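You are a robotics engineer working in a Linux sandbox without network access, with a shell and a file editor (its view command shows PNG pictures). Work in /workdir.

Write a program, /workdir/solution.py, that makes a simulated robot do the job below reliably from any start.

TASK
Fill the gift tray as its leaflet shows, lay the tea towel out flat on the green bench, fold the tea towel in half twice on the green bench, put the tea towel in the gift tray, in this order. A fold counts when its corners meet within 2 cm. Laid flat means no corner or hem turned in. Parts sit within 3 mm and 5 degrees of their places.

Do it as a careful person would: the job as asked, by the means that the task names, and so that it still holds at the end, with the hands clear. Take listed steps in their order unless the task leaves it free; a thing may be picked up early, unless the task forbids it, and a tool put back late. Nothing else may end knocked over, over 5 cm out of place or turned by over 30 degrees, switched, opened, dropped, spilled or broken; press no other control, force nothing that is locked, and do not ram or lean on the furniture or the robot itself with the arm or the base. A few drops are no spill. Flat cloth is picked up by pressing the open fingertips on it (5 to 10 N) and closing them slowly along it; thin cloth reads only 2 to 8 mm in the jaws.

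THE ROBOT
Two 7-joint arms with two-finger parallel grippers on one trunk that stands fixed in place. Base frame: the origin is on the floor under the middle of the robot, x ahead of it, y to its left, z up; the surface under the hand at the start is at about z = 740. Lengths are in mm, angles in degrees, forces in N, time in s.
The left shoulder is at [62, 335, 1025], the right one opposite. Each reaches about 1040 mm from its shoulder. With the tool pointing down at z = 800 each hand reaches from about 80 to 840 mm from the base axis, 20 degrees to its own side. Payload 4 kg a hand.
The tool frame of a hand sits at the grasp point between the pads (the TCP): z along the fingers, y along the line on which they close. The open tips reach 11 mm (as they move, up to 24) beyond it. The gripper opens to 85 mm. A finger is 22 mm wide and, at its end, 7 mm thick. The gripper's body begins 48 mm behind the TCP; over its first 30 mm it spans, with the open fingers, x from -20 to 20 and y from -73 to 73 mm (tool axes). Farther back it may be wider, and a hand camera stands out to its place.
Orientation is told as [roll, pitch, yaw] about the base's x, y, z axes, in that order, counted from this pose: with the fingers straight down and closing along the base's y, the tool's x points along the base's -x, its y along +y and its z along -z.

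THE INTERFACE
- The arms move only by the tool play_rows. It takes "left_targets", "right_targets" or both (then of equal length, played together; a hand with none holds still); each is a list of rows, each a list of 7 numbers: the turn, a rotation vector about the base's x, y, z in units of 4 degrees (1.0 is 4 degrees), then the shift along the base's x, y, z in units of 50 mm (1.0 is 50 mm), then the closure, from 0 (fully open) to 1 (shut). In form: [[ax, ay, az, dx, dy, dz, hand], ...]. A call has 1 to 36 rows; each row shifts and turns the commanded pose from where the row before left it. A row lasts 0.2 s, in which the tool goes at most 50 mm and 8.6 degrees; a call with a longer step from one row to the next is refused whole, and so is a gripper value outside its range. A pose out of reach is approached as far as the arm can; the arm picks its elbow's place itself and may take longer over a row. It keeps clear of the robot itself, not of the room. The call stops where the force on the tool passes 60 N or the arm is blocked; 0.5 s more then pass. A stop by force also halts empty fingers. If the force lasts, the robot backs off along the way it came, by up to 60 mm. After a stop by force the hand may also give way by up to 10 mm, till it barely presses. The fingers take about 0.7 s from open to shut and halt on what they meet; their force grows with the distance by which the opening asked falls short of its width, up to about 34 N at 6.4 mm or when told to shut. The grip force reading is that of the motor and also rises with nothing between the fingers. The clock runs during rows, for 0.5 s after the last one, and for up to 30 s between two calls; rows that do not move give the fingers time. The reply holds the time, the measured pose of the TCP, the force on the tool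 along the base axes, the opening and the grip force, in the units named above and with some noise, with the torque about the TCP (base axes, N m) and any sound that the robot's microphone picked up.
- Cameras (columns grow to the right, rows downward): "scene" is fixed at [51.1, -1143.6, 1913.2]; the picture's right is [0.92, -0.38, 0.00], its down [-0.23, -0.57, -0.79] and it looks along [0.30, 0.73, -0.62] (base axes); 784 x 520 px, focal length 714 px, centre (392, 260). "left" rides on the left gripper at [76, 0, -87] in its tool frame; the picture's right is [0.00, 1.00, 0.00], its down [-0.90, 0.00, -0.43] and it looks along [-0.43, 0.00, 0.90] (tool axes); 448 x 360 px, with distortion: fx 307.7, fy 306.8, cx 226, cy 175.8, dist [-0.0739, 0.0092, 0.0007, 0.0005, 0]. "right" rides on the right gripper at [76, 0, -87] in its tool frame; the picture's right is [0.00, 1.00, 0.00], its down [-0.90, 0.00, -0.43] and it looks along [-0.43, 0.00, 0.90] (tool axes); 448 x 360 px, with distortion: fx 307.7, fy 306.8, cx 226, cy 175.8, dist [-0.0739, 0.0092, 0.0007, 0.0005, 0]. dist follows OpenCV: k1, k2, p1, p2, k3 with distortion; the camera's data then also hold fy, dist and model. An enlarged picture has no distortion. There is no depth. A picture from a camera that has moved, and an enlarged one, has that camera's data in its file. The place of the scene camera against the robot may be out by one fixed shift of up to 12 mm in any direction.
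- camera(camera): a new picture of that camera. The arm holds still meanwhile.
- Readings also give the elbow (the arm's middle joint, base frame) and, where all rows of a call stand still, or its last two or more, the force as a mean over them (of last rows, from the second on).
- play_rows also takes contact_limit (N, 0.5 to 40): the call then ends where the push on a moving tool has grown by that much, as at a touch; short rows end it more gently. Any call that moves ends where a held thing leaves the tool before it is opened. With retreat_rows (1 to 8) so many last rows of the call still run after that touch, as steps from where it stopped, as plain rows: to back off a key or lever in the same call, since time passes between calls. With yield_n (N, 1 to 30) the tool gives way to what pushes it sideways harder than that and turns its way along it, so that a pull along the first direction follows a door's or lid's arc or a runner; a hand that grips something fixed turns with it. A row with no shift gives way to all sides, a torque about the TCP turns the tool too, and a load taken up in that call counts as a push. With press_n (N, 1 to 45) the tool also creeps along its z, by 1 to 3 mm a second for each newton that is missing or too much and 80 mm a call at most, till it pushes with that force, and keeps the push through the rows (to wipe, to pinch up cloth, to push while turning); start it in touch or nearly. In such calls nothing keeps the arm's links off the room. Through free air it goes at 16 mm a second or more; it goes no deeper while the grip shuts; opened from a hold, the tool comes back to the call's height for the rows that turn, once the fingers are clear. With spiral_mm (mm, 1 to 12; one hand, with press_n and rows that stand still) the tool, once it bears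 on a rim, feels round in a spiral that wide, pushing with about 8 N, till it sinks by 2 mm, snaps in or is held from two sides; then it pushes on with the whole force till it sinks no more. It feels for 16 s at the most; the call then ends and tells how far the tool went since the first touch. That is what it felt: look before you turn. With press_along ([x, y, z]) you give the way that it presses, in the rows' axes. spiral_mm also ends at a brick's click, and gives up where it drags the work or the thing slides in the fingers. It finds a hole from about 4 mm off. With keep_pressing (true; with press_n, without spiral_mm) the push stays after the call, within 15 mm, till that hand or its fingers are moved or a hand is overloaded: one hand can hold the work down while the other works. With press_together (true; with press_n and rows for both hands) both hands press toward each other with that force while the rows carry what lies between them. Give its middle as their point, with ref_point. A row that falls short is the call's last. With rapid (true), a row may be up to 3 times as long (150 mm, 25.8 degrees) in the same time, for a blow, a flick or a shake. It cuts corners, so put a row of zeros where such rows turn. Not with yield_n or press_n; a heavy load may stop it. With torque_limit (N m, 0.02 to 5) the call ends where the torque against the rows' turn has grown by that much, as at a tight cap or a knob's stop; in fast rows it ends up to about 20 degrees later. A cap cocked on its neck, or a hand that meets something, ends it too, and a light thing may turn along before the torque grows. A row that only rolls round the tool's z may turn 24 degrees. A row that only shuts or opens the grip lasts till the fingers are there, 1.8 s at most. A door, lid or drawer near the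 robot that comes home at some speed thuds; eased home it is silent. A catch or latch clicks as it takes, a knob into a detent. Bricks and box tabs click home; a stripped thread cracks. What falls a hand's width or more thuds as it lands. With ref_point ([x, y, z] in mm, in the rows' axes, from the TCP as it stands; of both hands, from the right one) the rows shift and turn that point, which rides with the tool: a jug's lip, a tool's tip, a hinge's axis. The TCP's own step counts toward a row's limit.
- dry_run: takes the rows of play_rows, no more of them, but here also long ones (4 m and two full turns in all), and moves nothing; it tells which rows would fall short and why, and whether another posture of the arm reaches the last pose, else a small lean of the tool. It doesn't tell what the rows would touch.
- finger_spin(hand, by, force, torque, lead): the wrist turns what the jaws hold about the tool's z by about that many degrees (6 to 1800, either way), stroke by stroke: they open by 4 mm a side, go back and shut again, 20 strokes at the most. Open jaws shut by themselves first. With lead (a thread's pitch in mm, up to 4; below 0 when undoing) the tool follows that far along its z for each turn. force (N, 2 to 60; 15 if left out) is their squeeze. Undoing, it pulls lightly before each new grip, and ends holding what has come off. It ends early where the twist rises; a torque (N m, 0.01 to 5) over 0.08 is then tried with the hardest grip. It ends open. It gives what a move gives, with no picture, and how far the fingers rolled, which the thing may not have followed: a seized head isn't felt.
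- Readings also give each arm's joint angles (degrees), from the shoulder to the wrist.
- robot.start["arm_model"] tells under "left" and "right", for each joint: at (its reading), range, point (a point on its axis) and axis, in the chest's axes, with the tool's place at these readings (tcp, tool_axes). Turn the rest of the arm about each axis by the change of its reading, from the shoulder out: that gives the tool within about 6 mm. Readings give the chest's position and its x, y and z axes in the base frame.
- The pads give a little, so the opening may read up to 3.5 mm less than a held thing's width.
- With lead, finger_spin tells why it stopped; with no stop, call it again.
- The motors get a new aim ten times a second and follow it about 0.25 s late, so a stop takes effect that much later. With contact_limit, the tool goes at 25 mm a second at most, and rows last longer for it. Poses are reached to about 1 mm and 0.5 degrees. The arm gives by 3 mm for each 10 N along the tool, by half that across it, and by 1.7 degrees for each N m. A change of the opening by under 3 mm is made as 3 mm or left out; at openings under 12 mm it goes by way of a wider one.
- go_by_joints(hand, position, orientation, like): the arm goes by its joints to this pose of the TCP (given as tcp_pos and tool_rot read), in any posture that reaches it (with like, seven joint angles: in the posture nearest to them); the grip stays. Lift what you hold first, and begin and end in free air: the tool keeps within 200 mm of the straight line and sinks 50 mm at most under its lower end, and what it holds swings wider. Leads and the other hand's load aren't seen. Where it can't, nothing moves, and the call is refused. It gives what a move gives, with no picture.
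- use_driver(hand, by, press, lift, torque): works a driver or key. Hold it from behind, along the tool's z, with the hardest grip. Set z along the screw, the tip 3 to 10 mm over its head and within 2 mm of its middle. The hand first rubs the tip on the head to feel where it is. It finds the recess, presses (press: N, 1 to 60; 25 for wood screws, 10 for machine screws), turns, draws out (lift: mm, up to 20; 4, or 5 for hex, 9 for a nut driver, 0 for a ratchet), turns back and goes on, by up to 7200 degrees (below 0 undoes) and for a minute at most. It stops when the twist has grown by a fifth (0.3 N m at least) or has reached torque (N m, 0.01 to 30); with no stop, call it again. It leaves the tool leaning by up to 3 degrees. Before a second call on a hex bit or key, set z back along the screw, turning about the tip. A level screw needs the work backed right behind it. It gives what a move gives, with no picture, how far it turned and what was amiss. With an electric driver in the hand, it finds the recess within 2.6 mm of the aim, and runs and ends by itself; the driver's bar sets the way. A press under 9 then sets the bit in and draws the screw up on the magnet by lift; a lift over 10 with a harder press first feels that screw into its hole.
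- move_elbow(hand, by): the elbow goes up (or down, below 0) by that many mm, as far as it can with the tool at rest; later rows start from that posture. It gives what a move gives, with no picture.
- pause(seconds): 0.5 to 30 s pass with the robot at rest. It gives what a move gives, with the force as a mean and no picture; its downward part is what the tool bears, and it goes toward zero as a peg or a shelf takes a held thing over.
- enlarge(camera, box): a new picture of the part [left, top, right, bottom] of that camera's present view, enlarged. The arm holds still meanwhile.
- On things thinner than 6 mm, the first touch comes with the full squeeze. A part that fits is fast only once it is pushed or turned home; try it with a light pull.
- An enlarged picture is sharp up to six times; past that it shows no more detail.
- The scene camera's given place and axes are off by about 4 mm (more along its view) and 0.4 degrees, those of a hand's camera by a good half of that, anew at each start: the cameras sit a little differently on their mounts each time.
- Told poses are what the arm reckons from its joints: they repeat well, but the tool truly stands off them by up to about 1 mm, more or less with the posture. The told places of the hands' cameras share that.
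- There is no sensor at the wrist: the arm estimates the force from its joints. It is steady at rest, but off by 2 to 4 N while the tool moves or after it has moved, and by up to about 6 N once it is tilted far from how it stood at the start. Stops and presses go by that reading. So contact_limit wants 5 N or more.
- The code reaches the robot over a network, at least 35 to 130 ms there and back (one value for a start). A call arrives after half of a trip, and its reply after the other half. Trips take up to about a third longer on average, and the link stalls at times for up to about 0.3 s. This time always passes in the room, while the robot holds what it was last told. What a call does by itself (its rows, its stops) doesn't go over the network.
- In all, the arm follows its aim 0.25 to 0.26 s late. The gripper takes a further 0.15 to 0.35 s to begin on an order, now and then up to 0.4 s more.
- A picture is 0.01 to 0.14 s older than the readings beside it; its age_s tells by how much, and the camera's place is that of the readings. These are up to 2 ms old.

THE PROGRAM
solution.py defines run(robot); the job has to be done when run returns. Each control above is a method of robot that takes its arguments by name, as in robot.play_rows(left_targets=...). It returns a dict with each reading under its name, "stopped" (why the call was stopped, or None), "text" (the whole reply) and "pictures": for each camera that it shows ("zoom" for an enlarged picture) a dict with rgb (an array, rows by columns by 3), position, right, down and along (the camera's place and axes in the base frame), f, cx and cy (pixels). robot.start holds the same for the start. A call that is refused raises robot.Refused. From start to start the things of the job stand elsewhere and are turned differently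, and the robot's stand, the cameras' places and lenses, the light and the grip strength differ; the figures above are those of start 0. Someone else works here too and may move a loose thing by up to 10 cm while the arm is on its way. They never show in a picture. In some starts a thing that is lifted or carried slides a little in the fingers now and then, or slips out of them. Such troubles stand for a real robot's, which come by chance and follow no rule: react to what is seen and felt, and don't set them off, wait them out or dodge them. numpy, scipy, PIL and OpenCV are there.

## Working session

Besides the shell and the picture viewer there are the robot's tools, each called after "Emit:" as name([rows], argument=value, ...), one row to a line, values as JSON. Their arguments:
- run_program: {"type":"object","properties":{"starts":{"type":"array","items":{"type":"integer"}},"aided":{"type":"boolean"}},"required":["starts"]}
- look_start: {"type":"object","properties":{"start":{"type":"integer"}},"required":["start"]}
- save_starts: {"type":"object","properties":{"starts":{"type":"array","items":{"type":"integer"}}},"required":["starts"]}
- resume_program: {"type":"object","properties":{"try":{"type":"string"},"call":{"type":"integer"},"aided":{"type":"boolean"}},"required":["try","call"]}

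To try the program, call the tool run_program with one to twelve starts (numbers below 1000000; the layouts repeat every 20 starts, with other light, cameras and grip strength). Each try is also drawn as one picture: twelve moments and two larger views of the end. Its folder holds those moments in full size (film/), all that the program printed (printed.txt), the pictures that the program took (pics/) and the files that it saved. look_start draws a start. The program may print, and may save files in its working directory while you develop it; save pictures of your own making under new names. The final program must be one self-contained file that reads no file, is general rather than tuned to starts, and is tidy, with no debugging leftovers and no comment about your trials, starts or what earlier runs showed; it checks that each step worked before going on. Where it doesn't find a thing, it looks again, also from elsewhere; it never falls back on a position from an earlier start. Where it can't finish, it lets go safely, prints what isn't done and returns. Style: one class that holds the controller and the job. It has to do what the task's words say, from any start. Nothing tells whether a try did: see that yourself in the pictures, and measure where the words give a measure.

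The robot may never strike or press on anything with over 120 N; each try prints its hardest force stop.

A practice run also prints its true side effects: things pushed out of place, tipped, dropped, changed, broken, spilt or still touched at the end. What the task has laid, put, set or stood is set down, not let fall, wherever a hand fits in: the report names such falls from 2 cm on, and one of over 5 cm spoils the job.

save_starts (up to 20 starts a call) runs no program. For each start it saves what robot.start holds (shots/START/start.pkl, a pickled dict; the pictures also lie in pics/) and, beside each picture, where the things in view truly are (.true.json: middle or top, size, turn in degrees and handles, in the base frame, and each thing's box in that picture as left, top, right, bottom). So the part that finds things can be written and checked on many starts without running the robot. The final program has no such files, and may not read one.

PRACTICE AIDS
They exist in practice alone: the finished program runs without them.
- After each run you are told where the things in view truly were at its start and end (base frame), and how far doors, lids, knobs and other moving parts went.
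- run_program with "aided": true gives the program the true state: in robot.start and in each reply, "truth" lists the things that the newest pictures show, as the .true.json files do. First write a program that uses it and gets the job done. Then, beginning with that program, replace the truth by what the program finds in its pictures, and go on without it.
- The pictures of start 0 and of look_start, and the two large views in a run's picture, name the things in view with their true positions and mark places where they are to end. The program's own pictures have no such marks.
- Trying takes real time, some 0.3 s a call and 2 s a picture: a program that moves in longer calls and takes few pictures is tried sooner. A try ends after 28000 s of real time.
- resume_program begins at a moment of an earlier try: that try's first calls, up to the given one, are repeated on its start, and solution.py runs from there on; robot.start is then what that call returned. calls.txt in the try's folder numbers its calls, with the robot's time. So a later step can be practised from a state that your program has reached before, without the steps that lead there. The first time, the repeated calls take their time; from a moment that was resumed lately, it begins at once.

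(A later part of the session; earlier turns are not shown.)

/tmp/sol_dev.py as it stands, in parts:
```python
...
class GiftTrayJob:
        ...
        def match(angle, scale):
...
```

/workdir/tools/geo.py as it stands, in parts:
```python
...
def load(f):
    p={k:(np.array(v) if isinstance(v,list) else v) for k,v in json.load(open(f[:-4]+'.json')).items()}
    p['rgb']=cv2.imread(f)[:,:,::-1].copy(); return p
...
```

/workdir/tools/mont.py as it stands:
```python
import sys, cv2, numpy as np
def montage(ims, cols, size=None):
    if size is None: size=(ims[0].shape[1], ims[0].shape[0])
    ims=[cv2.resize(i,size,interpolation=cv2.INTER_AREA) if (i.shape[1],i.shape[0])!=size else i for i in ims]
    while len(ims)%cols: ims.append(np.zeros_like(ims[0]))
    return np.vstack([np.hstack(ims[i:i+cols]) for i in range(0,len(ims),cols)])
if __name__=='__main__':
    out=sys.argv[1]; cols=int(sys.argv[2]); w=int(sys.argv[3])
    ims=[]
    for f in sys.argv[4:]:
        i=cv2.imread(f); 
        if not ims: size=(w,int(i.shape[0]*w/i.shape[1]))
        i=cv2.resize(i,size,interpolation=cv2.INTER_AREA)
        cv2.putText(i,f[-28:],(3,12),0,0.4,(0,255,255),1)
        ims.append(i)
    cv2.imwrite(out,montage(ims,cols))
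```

```bash
cd /workdir; python3 tools/mont.py view/a.png 3 448 runs/011_start7/001_tip.jpg runs/011_start7/006_W.jpg runs/013_start7/001_W.jpg runs/013_start7/007_flat.jpg runs/014_start7/008_flat.jpg runs/012_start7/007_flat.jpg; python3 - <<'EOF'
import json,glob,numpy as np
for s in range(20):
    T={}
    for f in glob.glob(f'shots/{s}/pics/*.true.json'):
        d=json.load(open(f)); d=d if isinstance(d,list) else d.get('things',d)
        for o in d: T.setdefault(o['name']+('_top' if 'top' in o else ''),o)
    b=T['green bench_top']; l=T.get('gift tray leaflet'); t=T['gift tray']
    print(s,'bench',b['top'][:2],b['yaw'],'front',b['top'][0]-350,'wall',b['top'][1]+730,'tray',t['centre'][:2],t['yaw'],'leaf',l and (l['centre'][:2],l['yaw']),'towel',T['tea towel']['centre'],[k for k in T if 'shirt' in k])
EOF
```

```text
0 bench [588.0, -194.0] -90.0 front 238.0 wall 536.0 tray [436.0, 373.0] -92.0 leaf ([773.0, 224.0], -82.0) towel [435.0, -54.0, 763.0] []
1 bench [638.0, -194.0] -90.0 front 288.0 wall 536.0 tray [509.0, 356.0] 93.0 leaf ([785.0, 253.0], -91.0) towel [457.0, -82.0, 760.0] ['yellow t-shirt']
2 bench [538.0, -244.0] -90.0 front 188.0 wall 486.0 tray [418.0, 330.0] -91.0 leaf ([732.0, 211.0], -90.0) towel [378.0, -157.0, 763.0] []
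3 bench [638.0, -144.0] -90.0 front 288.0 wall 586.0 tray [486.0, 416.0] -84.0 leaf ([804.0, 318.0], -93.0) towel [436.0, -28.0, 757.0] []
4 bench [588.0, -244.0] -90.0 front 238.0 wall 486.0 tray [456.0, 333.0] -87.0 leaf ([821.0, 108.0], -91.0) towel [407.0, -127.0, 763.0] []
5 bench [588.0, -244.0] -90.0 front 238.0 wall 486.0 tray [494.0, 339.0] -90.0 leaf ([778.0, 116.0], -89.0) towel [428.0, -133.0, 760.0] []
6 bench [588.0, -244.0] -90.0 front 238.0 wall 486.0 tray [483.0, 320.0] -85.0 leaf ([791.0, 151.0], -101.0) towel [414.0, -135.0, 766.0] []
7 bench [588.0, -244.0] -90.0 front 238.0 wall 486.0 tray [419.0, 304.0] -96.0 leaf ([761.0, 136.0], -94.0) towel [380.0, -123.0, 761.0] []
8 bench [588.0, -244.0] -90.0 front 238.0 wall 486.0 tray [436.0, 319.0] -93.0 leaf ([805.0, 118.0], -82.0) towel [415.0, -133.0, 770.0] ['yellow t-shirt']
9 bench [538.0, -194.0] -90.0 front 188.0 wall 536.0 tray [412.0, 346.0] -94.0 leaf ([701.0, 295.0], -91.0) towel [335.0, -98.0, 759.0] []
10 bench [588.0, -194.0] -90.0 front 238.0 wall 536.0 tray [440.0, 377.0] -84.0 leaf ([777.0, 240.0], -86.0) towel [394.0, -97.0, 761.0] []
11 bench [638.0, -244.0] -90.0 front 288.0 wall 486.0 tray [525.0, 311.0] -92.0 leaf None towel [440.0, -150.0, 761.0] []
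12 bench [538.0, -194.0] -90.0 front 188.0 wall 536.0 tray [364.0, 383.0] -92.0 leaf ([759.0, 214.0], -85.0) towel [342.0, -106.0, 762.0] []
13 bench [638.0, -244.0] -90.0 front 288.0 wall 486.0 tray [491.0, 321.0] 93.0 leaf ([851.0, 159.0], -82.0) towel [485.0, -139.0, 760.0] ['yellow t-shirt']
14 bench [588.0, -244.0] -90.0 front 238.0 wall 486.0 tray [483.0, 298.0] -88.0 leaf ([775.0, 168.0], -81.0) towel [387.0, -158.0, 762.0] []
15 bench [588.0, -244.0] -90.0 front 238.0 wall 486.0 tray [434.0, 314.0] 101.0 leaf ([777.0, 209.0], -76.0) towel [395.0, -114.0, 760.0] []
16 bench [638.0, -194.0] -90.0 front 288.0 wall 536.0 tray [448.0, 368.0] -90.0 leaf ([828.0, 144.0], -78.0) towel [496.0, -27.0, 765.0] []
17 bench [638.0, -144.0] -90.0 front 288.0 wall 586.0 tray [481.0, 423.0] -92.0 leaf ([824.0, 302.0], -90.0) towel [520.0, -5.0, 762.0] ['yellow t-shirt']
18 bench [588.0, -194.0] -90.0 front 238.0 wall 536.0 tray [393.0, 368.0] -92.0 leaf ([790.0, 248.0], -79.0) towel [429.0, -88.0, 761.0] ['yellow t-shirt']
19 bench [588.0, -244.0] -90.0 front 238.0 wall 486.0 tray [478.0, 324.0] 98.0 leaf ([785.0, 79.0], -101.0) towel [362.0, -158.0, 760.0] []
```

View /workdir/view/a.png

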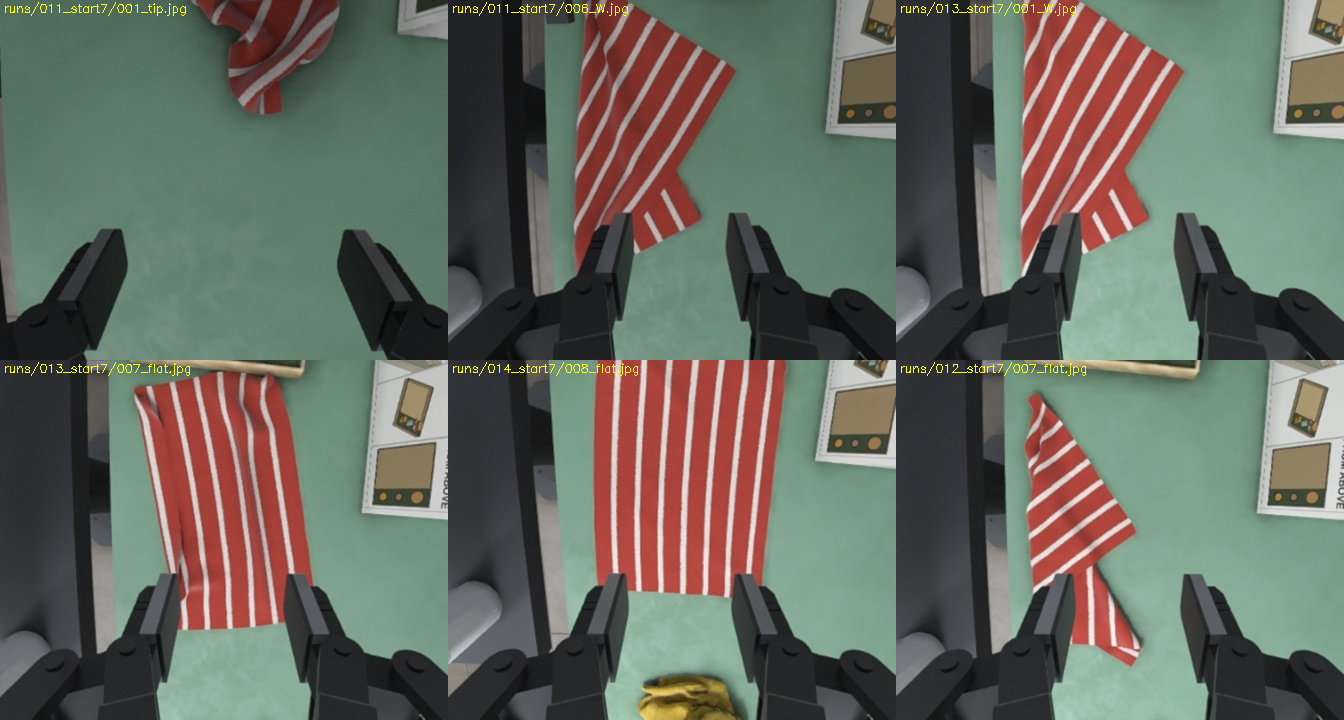

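```bash
cd /workdir; grep '^# F' runs/014_start7/log.txt; grep -h '^# front' runs/008_start{0,1,3,4,9,13}/log.txt | head -12; python3 - <<'EOF'
import re
for f,lo,hi in (('runs/008_start13/log.txt',0,75),('runs/041_start7/log.txt',0,40)):
    last=None
    for l in open(f):
        m=re.match(r'\[(\d+) t(\d+)\].* L p\[(.*?)\] a\[(.*?)\].*? j3=(\S+) j7=(\S+) ey=(\S+)',l)
        if m and lo<=int(m[1])<=hi:
            cur=(m[5],m[7])
            if last is None or abs(int(cur[1])-int(last[1]))>4: print(m[1],m[3],'|',m[4],'j3',m[5],'j7',m[6],'ey',m[7]); last=cur
    print()
EOF
grep -h 'move_elbow' runs/04*/log.txt | cut -c1-300 | head
```

```text
# F 376.8 [2.8, -0.5, -0.4] [-1.1, -1.7, 1.5]
# F 381.9 [2.0, -0.1, 0.4] [-1.1, -1.6, 1.5]
# F 387.0 [1.9, -0.6, -0.4] [-1.0, -1.5, 1.5]
# F 391.9 [0.8, -1.8, 0.2] [-1.2, -1.6, 0.9]
# F 396.9 [2.8, 0.4, 0.0] [-1.2, -1.4, 0.8]
# F 401.5 [3.1, -0.8, -0.4] [-0.9, -1.5, 0.8]
# front 238.0 wall 544.0
# front 238.0 wall 544.0
# front 238.0 wall 542.0
# front 238.0 wall 542.0
# front 238.0 wall 542.0
# front 238.0 wall 544.0
# front 288.0 wall 542.0
# front 288.0 wall 542.0
# front 286.0 wall 594.0
# front 286.0 wall 594.0
# front 286.0 wall 594.0
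# front 286.0 wall 596.0
1 505.8 198.7 1023.2 | 0 0 0 j3 -40 j7 148 ey 365
2 450.3 239.5 1109.3 | 90 0 0 j3 -22 j7 72 ey 343
3 450.2 240.1 1109.9 | 90 0 0 j3 10 j7 80 ey 305
9 448.8 90.0 1110.1 | 90 0 0 j3 4 j7 59 ey 253
12 450.1 -60.2 1110.2 | 90 0 0 j3 1 j7 46 ey 161
15 640.0 111.9 1109.1 | 90 0 0 j3 4 j7 70 ey 214
16 644.1 113.1 879.9 | 90 0 0 j3 -3 j7 68 ey 229
21 648.6 112.8 811.8 | 90 0 0 j3 -2 j7 69 ey 219
29 474.5 410.7 835.4 | 90 0 0 j3 -4 j7 98 ey 388
33 402.8 412.2 814.7 | 90 0 0 j3 -5 j7 100 ey 394
35 404.3 412.9 791.1 | 90 0 0 j3 -4 j7 99 ey 399
38 403.7 412.5 823.7 | 90 0 0 j3 -5 j7 99 ey 393
41 404.4 412.3 880.9 | 90 0 0 j3 -7 j7 100 ey 381
42 629.5 -72.3 879.3 | 160 0 0 j3 11 j7 -13 ey 102
46 632.5 -73.1 795.7 | 160 0 0 j3 10 j7 -11 ey 95
49 633.3 -73.0 762.5 | 160 0 0 j3 10 j7 -12 ey 90
55 633.6 -72.7 843.7 | 160 0 0 j3 10 j7 -12 ey 100
56 473.9 412.1 842.4 | 90 0 0 j3 -8 j7 95 ey 400
74 404.4 413.6 880.1 | 90 0 0 j3 -11 j7 98 ey 391

4 479.6 -58.8 950.5 | -180 0 0 j3 -30 j7 -56 ey 198
5 513.7 -98.0 950.0 | -178 0 0 j3 -28 j7 -56 ey 159
6 514.3 -98.7 789.8 | -178 0 0 j3 -26 j7 -59 ey 143
9 515.2 -89.0 766.9 | -178 0 0 j3 -26 j7 -60 ey 148
11 511.7 -26.0 874.0 | -178 0 0 j3 -28 j7 -55 ey 210
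12 512.0 40.9 1070.4 | -178 0 0 j3 -31 j7 -45 ey 263
14 264.9 357.3 1067.6 | 84 0 15 j3 -42 j7 102 ey 319
15 264.4 358.4 965.8 | 84 0 15 j3 -48 j7 92 ey 370
16 325.1 351.3 957.8 | 84 0 15 j3 -47 j7 82 ey 414
18 373.6 346.1 918.6 | 84 -1 17 j3 -39 j7 77 ey 426
21 556.9 327.7 826.7 | 84 -1 17 j3 -31 j7 77 ey 415
23 423.1 351.1 979.3 | 84 0 0 j3 -41 j7 87 ey 402
```

```bash
cd /workdir; for s in 0 1 3 4 5 7 9 13 18 22; do echo "== $s: $(grep -h -e '^# touch' -e '^# pressed' -e '^# placed' -e '^# press touch' -e 'Failed' runs/008_start$s/log.txt | sed -e 's/# touch, high by/T/; s/# pressed, high by/P/; s/# placed/OK/; s/# press touch high by/H/; s/clicked//' | sed -E 's/([0-9]\.[0-9])[0-9]+/\1/g' | tr '\n' ' ' | tr -s ' ' | cut -c1-560)"; done; python3 tools/lg.py 008:9 'mouth' 40 all | cut -c1-220 | grep -v -e TRUE -e camera -e enlarge | head -30
```

```text
== 0: T -0.3 P -0.3 OK tin [ 0.6 -0.2 0. ] 1.0 False T 1.2 P 0.9 OK lid [0.9 0.4 0. ] 1.0 False H 0.8 T 0.1 P 0.1 OK jar [-0.3 0.6 0. ] 1.0 False T -5.9 P -7.4 OK cork [ 0.5 -5.3 0. ] 0.7 False raise Failed(f"the {name} is not in its place") <run_path>.Failed: the cork is not in its place 
== 1: T 11.1 P -0.5 OK tin [-5.4 1.9 0. ] 1.0 False raise Failed(f"the {name} is out of reach") <run_path>.Failed: the tin is out of reach 
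== 3: T -0.1 P -0.1 OK tin [-0.1 -0.6 0. ] 1.0 False T 1.4 P 0.9 OK lid [0.9 0.3 0. ] 1.0 False H 1.2 T -0.0 P -0.0 OK jar [-0.2 0.2 0. ] 1.0 False T 2.4 P 2.2 OK cork [ 0. -5.9 0. ] 0.8 False raise Failed(f"the {name} is not in its place") <run_path>.Failed: the cork is not in its place 
== 4: T 0.2 P 0.2 OK tin [-0.7 -0.3 0. ] 1.0 False T 1.1 P 0.9 OK lid [0.7 0.2 0. ] 1.0 False H 1.1 T -0.0 P -0.0 OK jar [-0.3 0.3 0. ] 1.0 False T 2.0 P 1.7 OK cork [0.8 2. 0. ] 0.8 False H 1.9 T 0.2 P 0.2 OK votive [ 0.2 -0.1 0. ] 1.0 False 
== 5: T -0.1 P -0.1 OK tin [0.4 0.5 0. ] 1.0 False T 1.2 P 0.8 OK lid [ 1.2 -0.2 0. ] 1.0 False H 0.6 T -1.9 P -1.9 OK jar [0.3 0. 0. ] 1.0 False T -6.1 P -8.7 OK cork [1.4 1.7 0. ] 0.8 False H 1.5 T 0.0 P 0.0 OK votive [0.3 0.1 0. ] 1.0 False 
== 7: T -0.4 P -0.4 OK tin [ 0.1 -0.4 0. ] 1.0 False T 1.3 P 1.1 OK lid [0.5 0.6 0. ] 1.0 False H 1.1 T 0.0 P 0.0 OK jar [-0.2 0.9 0. ] 1.0 False T 2.0 P 1.6 OK cork [1.3 2. 0. ] 0.7 False H 2.0 T -0.4 P -0.4 OK votive [ 0.3 -0.4 0. ] 1.0 False 
== 9: T -0.0 P -0.0 OK tin [ 0.5 -1.2 0. ] 1.0 False T 1.1 P 0.7 OK lid [0.6 0.3 0. ] 1.0 False H 0.9 T 0.2 P 0.2 OK jar [-0.3 0.3 0. ] 1.0 False T 2.3 P 2.1 OK cork [0.9 1.8 0. ] 0.8 False H 3.6 T 11.8 P -0.0 OK votive [-4.5 3.2 0. ] 1.0 False raise Failed(f"the {name} is not in its place") <run_path>.Failed: the votive is not in its place 
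== 13: T -0.3 P -0.3 OK tin [ 0.1 -0. 0. ] 1.0 False T 7.4 P 1.0 OK lid [0.5 1.5 0. ] 1.0 False H 0.8 T 0.2 P 0.2 OK jar [0.4 0.5 0. ] 1.0 False T 2.2 P 1.9 OK cork [0.5 1.1 0. ] 0.8 False H 1.8 T 20.3 P 13.6 T 14.7 P 15.2 T 0.1 P 0.1 OK votive [-0.3 0. 0. ] 1.0 False 
== 18: T 10.6 P -0.4 OK tin [-5.2 2.4 0. ] 1.0 False T 6.0 P 5.6 T 6.0 P 5.8 T 6.0 P 5.7 T 5.8 P 5.1 T 5.5 P 5.3 T 12.3 P -1.1 OK tin [-4.9 -5.8 0. ] 1.0 False T 6.0 P 5.8 T 6.0 P 5.7 T 6.0 P 5.7 T -6.1 P -6.1 OK tin [ 0.6 -1.5 0. ] 1.0 False T 0.6 P 0.4 OK lid [0.9 0.4 0. ] 1.0 False H 0.1 T -1.5 P -1.5 OK jar [0.6 0.7 0. ] 1.0 False T 2.1 P 2.1 OK cork [0.4 2.2 0. ] 0.8 False H 1.8 T 0.1 P 0.1 OK votive [-0.4 -0.7 0. ] 1.0 False 
== 22: T -0.0 P -0.0 OK tin [-0.1 -0. 0. ] 1.0 False T 1.2 P 0.7 OK lid [1. 0. 0.] 1.0 False H 1.2 T -2.0 P -2.0 OK jar [-0. 0.1 0. ] 1.0 False T -5.9 P -9.6 OK cork [-0.3 2.4 0. ] 0.6 False H 2.2 T 0.0 P 0.0 OK votive [ 0. -0.3 0. ] 1.0 False 
# mouth tin [487.2 246  762 ] 0.85 tray frame [94.5 82 ] slide 0.0
[32 t46]  L p[487.6 247.2 837] a[90 0 0] F[1.0 0.7 -0.1] o49.6 g36.0
[33 t47]  L p[486.5 246.0 817] a[90 0 0] F[0.7 1.7 -0.1] o49.6 g35.7
[34 t48]  L p[487.5 246.8 812.3] a[90 0 0] F[0.0 1.2 -0.6] o49.6 g35.6
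[35 t50] {contact_limit: 6} L p[487.6 246.3 792.7] a[90 0 0] F[0.3 0.6 0.8] o49.6 g35.1 STOP r 7 (left hand): touch
# touch, high by -0.00
# pressed, high by -0.00
[36 t52]  L p[487.6 246.3 792.7] a[90 0 0] F[0.6 0.7 0.3] o61.6 g0.1
[37 t54]  L p[487.6 246.3 792.6] a[90 0 0] F[0.6 0.7 0.3] o61.6 g0.1
[38 t54]  L p[487.7 246.3 826.1] a[90 0 0] F[0.8 0.5 0.4] o61.6 g0.1
[39 t55]  L p[487.6 246.3 825.7] a[90 0 0] F[0.7 0.6 0.2] o61.6 g0.0
007 # placed tin [ 0.5 -1.2  0 ] 1.0 clicked False
# plan lid [((16.8), ([90.,  0.,  0.]), ([90.,  0.,  0.]))]
[41 t57]  L p[487.6 247.0 879.9] a[90 0 0] F[0.0 0.9 0.2] o61.6 g0.1
# travel left [446  98 880.] [90  0  0.] [40.]
[42 t59]  L p[445.8 97.4 880.1] a[90 0 0] F[0.5 1.3 -1.7] o85.2 g0.1
# spot lid [[0.95, 444, 98]]
008 # over lid [444.2  98.1 752 ] 1.0
[45 t61]  L p[444.5 98.4 796.3] a[90 0 0] F[0.8 2.2 1.2] o77.2 g0.1
009 # near lid [444.1  98.1 752 ] 1.0
[47 t62]  L p[444.2 98.2 779.2] a[90 0 0] F[-0.4 1.4 0] o77.2 g0.1
[48 t63] {contact_limit: 7} L p[443.8 98.3 762.7] a[90 0 0] F[0.0 0.9 0.7] o77.2 g0.1
[49 t65]  L p[443.7 98.4 762.9] a[90 0 0] F[0.4 1.0 0] o56.4 g21.7
[50 t67]  L p[443.7 98.4 762.9] a[90 0 0] F[0.4 1.2 0.2] o56.4 g35.8
[51 t68]  L p[443.7 98.4 762.9] a[90 0 0] F[0.5 1.2 0.2] o56.4 g36.3
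010 # sag lid [0.1 8.2] 1.0
[53 t69]  L p[443.4 98.2 777.9] a[90 0 0] F[1.8 0.8 -1.6] o56.4 g36.1
# travel left [417.2 246.3 842.9] [90  0  0.] [35.]
[54 t70]  L p[443.5 98.5 842.7] a[90 0 0] F[0.5 1.0 -0.9] o56.4 g36.2
[55 t72]  L p[416.8 246.4 843.2] a[90 0 0] F[0.7 1.2 -0.1] o56.4 g36.4
```

```bash
cd /workdir; grep -l 'left the' runs/*/log.txt | tr '\n' ' '; grep -h 'left the' runs/*/log.txt | cut -c1-330 | head -8; grep -h -o 'slide [0-9.]*' runs/00[5-8]*/log.txt | sort | uniq -c | sort -k3 -n | tail -12; python3 tools/lg.py 008:1 'mouth' 14 all | cut -c1-260; python3 tools/lg.py 008:18 'mouth' 12 all | cut -c1-260
```

```text
runs/006_start9/log.txt runs/007_start22/log.txt runs/015_start7/log.txt runs/016_start7/log.txt runs/023_start7/log.txt runs/026_start7/log.txt runs/027_start7/log.txt runs/028_start7/log.txt runs/030_start7/log.txt runs/032_start7/log.txt [22 t26]  L p[550.4 130.4 875.5] a[140 0 0] F[0.9 1.4 0.7] o38.8 g0.1 j7=6 stopped in row 4 (left hand): the held thing left the tool; the commanded pose is now the measured one
[148 t167]  L p[246.1 79.1 876.6] a[110 0 0] F[0.5 1.5 1.0] o6.4 g1.8 j7=0 stopped in row 4 (left hand): the held thing left the tool; the commanded pose is now the measured one
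[249 t275]  L p[266.4 255.5 861.8] a[70 -8 0] F[0.3 -1.7 -0.5] o28.9 g0.0 j3=28 j7=77 ey=275 head pan, tilt: [20.1, 65.2] | stopped in row 6 (left hand): the held thing left the tool; the commanded pose is now the measured one
[7 t334]  L p[350.1 114.1 806.2] a[84 0 0] F[2.0 -1.8 0.6] o1.9 g8.3 j3=-11 j7=49 ey=235 R p[344.6 -285.8 807.4] a[-95 0 0] F[-0.5 0.1 1.5] o0.0 g9.9 j3=-30 j7=42 ey=-384 stopped in row 3 (right hand): the held thing left the tool; the commanded pose is now the measured one
[9 t388]  L p[565.5 89.2 801.9] a[88 0 0] F[2.7 0.1 -2.0] o2.4 g11.7 j3=-11 j7=59 ey=230 R p[552.8 -302.4 802.7] a[-91 0 0] F[-1.0 -1.2 1.0] o0.0 g8.8 j3=-32 j7=60 ey=-422 stopped in row 3 (right hand): the held thing left the tool; the commanded pose is now the measured one
[24 t442]  R p[374.5 -192.2 801.1] a[177 0 0] F[0.4 -0.4 -0.6] o1.2 g0.2 j3=-26 j7=-56 ey=-320 stopped in row 3 (right hand): the held thing left the tool; the commanded pose is now the measured one
[38 t466]  R p[383.8 -3.0 799.9] a[178 0 0] F[-0.5 0.7 -1.0] o0.0 g15.2 j3=-24 j7=-69 ey=-200 stopped in row 3 (right hand): the held thing left the tool; the commanded pose is now the measured one
[18 t396] {'press_n': 8} L p[444.2 83.6 760.4] a[90 0 0] F[-0.2 -0.5 2.4] o58.8 g0.8 j3=-9 j7=47 ey=208 R p[441.9 -291.8 760.5] a[-90 0 0] F[-0.4 -1.3 0.6] o66.0 g0.0 j3=-27 j7=48 ey=-400 stopped in row 3 (right hand): the held thing left the tool; the commanded pose is now the measured one
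      3 slide 0.1
      4 slide 0.2
      3 slide 0.5
      1 slide 0.7
      2 slide 2.0
      1 slide 2.9
      1 slide 3.4
      1 slide 3.6
      1 slide 4.0
      1 slide 9.6
      1 slide 11.0
      1 slide 11.6
# mouth tin [423.4 448  762 ] 0.85 tray frame [96.4 80.7] slide 0.0
[41 t62]  L p[423.8 447.4 836.3] a[90 0 0] F[-1.2 1.0 -1.9] o49.6 g23.2 
[42 t63]  L p[423.4 448.6 815.1] a[90 0 0] F[-1.3 -0.3 -0.9] o49.6 g24.0 
[43 t64]  L p[423.4 447.5 812.5] a[90 0 0] F[0.0 0.3 -1.2] o49.6 g23.2 
[44 t66] {contact_limit: 6} L p[423.5 447.7 803] a[90 0 0] F[-0.7 -0.4 -1.5] o49.6 g24.0  | STOP r 5 (left hand): touch
# touch, high by 11.17
[45 t84] {press_n: 8, dn, spiral_mm: 5} L p[417.9 450.3 791.3] a[90 0 0] F[-3.1 -3.1 7.1] o49.6 g23.0 the left tool went since the first touch: [-5.4, 2.7, -0.2] | 
# pressed, high by -0.52
[46 t86]  L p[417.8 450.2 791.3] a[90 0 0] F[-2.4 0.2 -1.2] o61.6 g0.0 
[47 t87]  L p[417.9 450.2 791.3] a[90 0 0] F[-2.4 0.1 -1.1] o61.6 g0.1 
[48 t88]  L p[417.3 451.6 821.4] a[90 0 0] F[-0.3 -0.9 -1.6] o61.6 g0.1 
[49 t89]  L p[417.3 451.7 821] a[90 0 0] F[-0.2 -0.9 -1.7] o61.6 g0.0 
009 # placed tin [-5.4  1.9  0 ] 1.0 clicked False
# TRUE tin [418, 451, 769] [748, 790] tilt 0 yaw -103.0
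# mouth tin [470.2 270.3 762 ] 0.85 tray frame [95  80.6] slide 0.5
[42 t54]  L p[470.6 269.4 835.3] a[90 0 0] F[0.5 1.3 -0.5] o49.1 g40.3
[43 t54]  L p[470.7 271.4 815.9] a[90 0 0] F[1.4 2.3 -0.4] o49.1 g40.0
[44 t55]  L p[470.3 270.5 811.5] a[90 0 0] F[1.2 1.1 -0.4] o49.1 g39.8
[45 t57] {contact_limit: 6} L p[470.2 270.0 802.5] a[90 0 0] F[1.2 0.4 -1.1] o49.1 g40.4 STOP r 5 (left hand): touch
# touch, high by 10.68
[46 t75] {press_n: 8, dn, spiral_mm: 5} L p[465.0 272.1 791.4] a[90 0 0] F[0.0 -2.2 8] o49.1 g40.5 the left tool went since the first touch: [-5.2, 1.8, -0.1]
# pressed, high by -0.41
[47 t77]  L p[464.8 272.1 791.4] a[90 0 0] F[1.2 0.5 0.6] o61.2 g0.0
[48 t78]  L p[464.8 272.1 791.4] a[90 0 0] F[1.2 0.6 0.6] o61.2 g0.2
[49 t79]  L p[465.3 274.7 821.6] a[90 0 0] F[0.3 1.7 0.5] o61.2 g0.1
[50 t80]  L p[465.3 274.7 821.1] a[90 0 0] F[0.4 1.7 0.6] o61.2 g0.1
```

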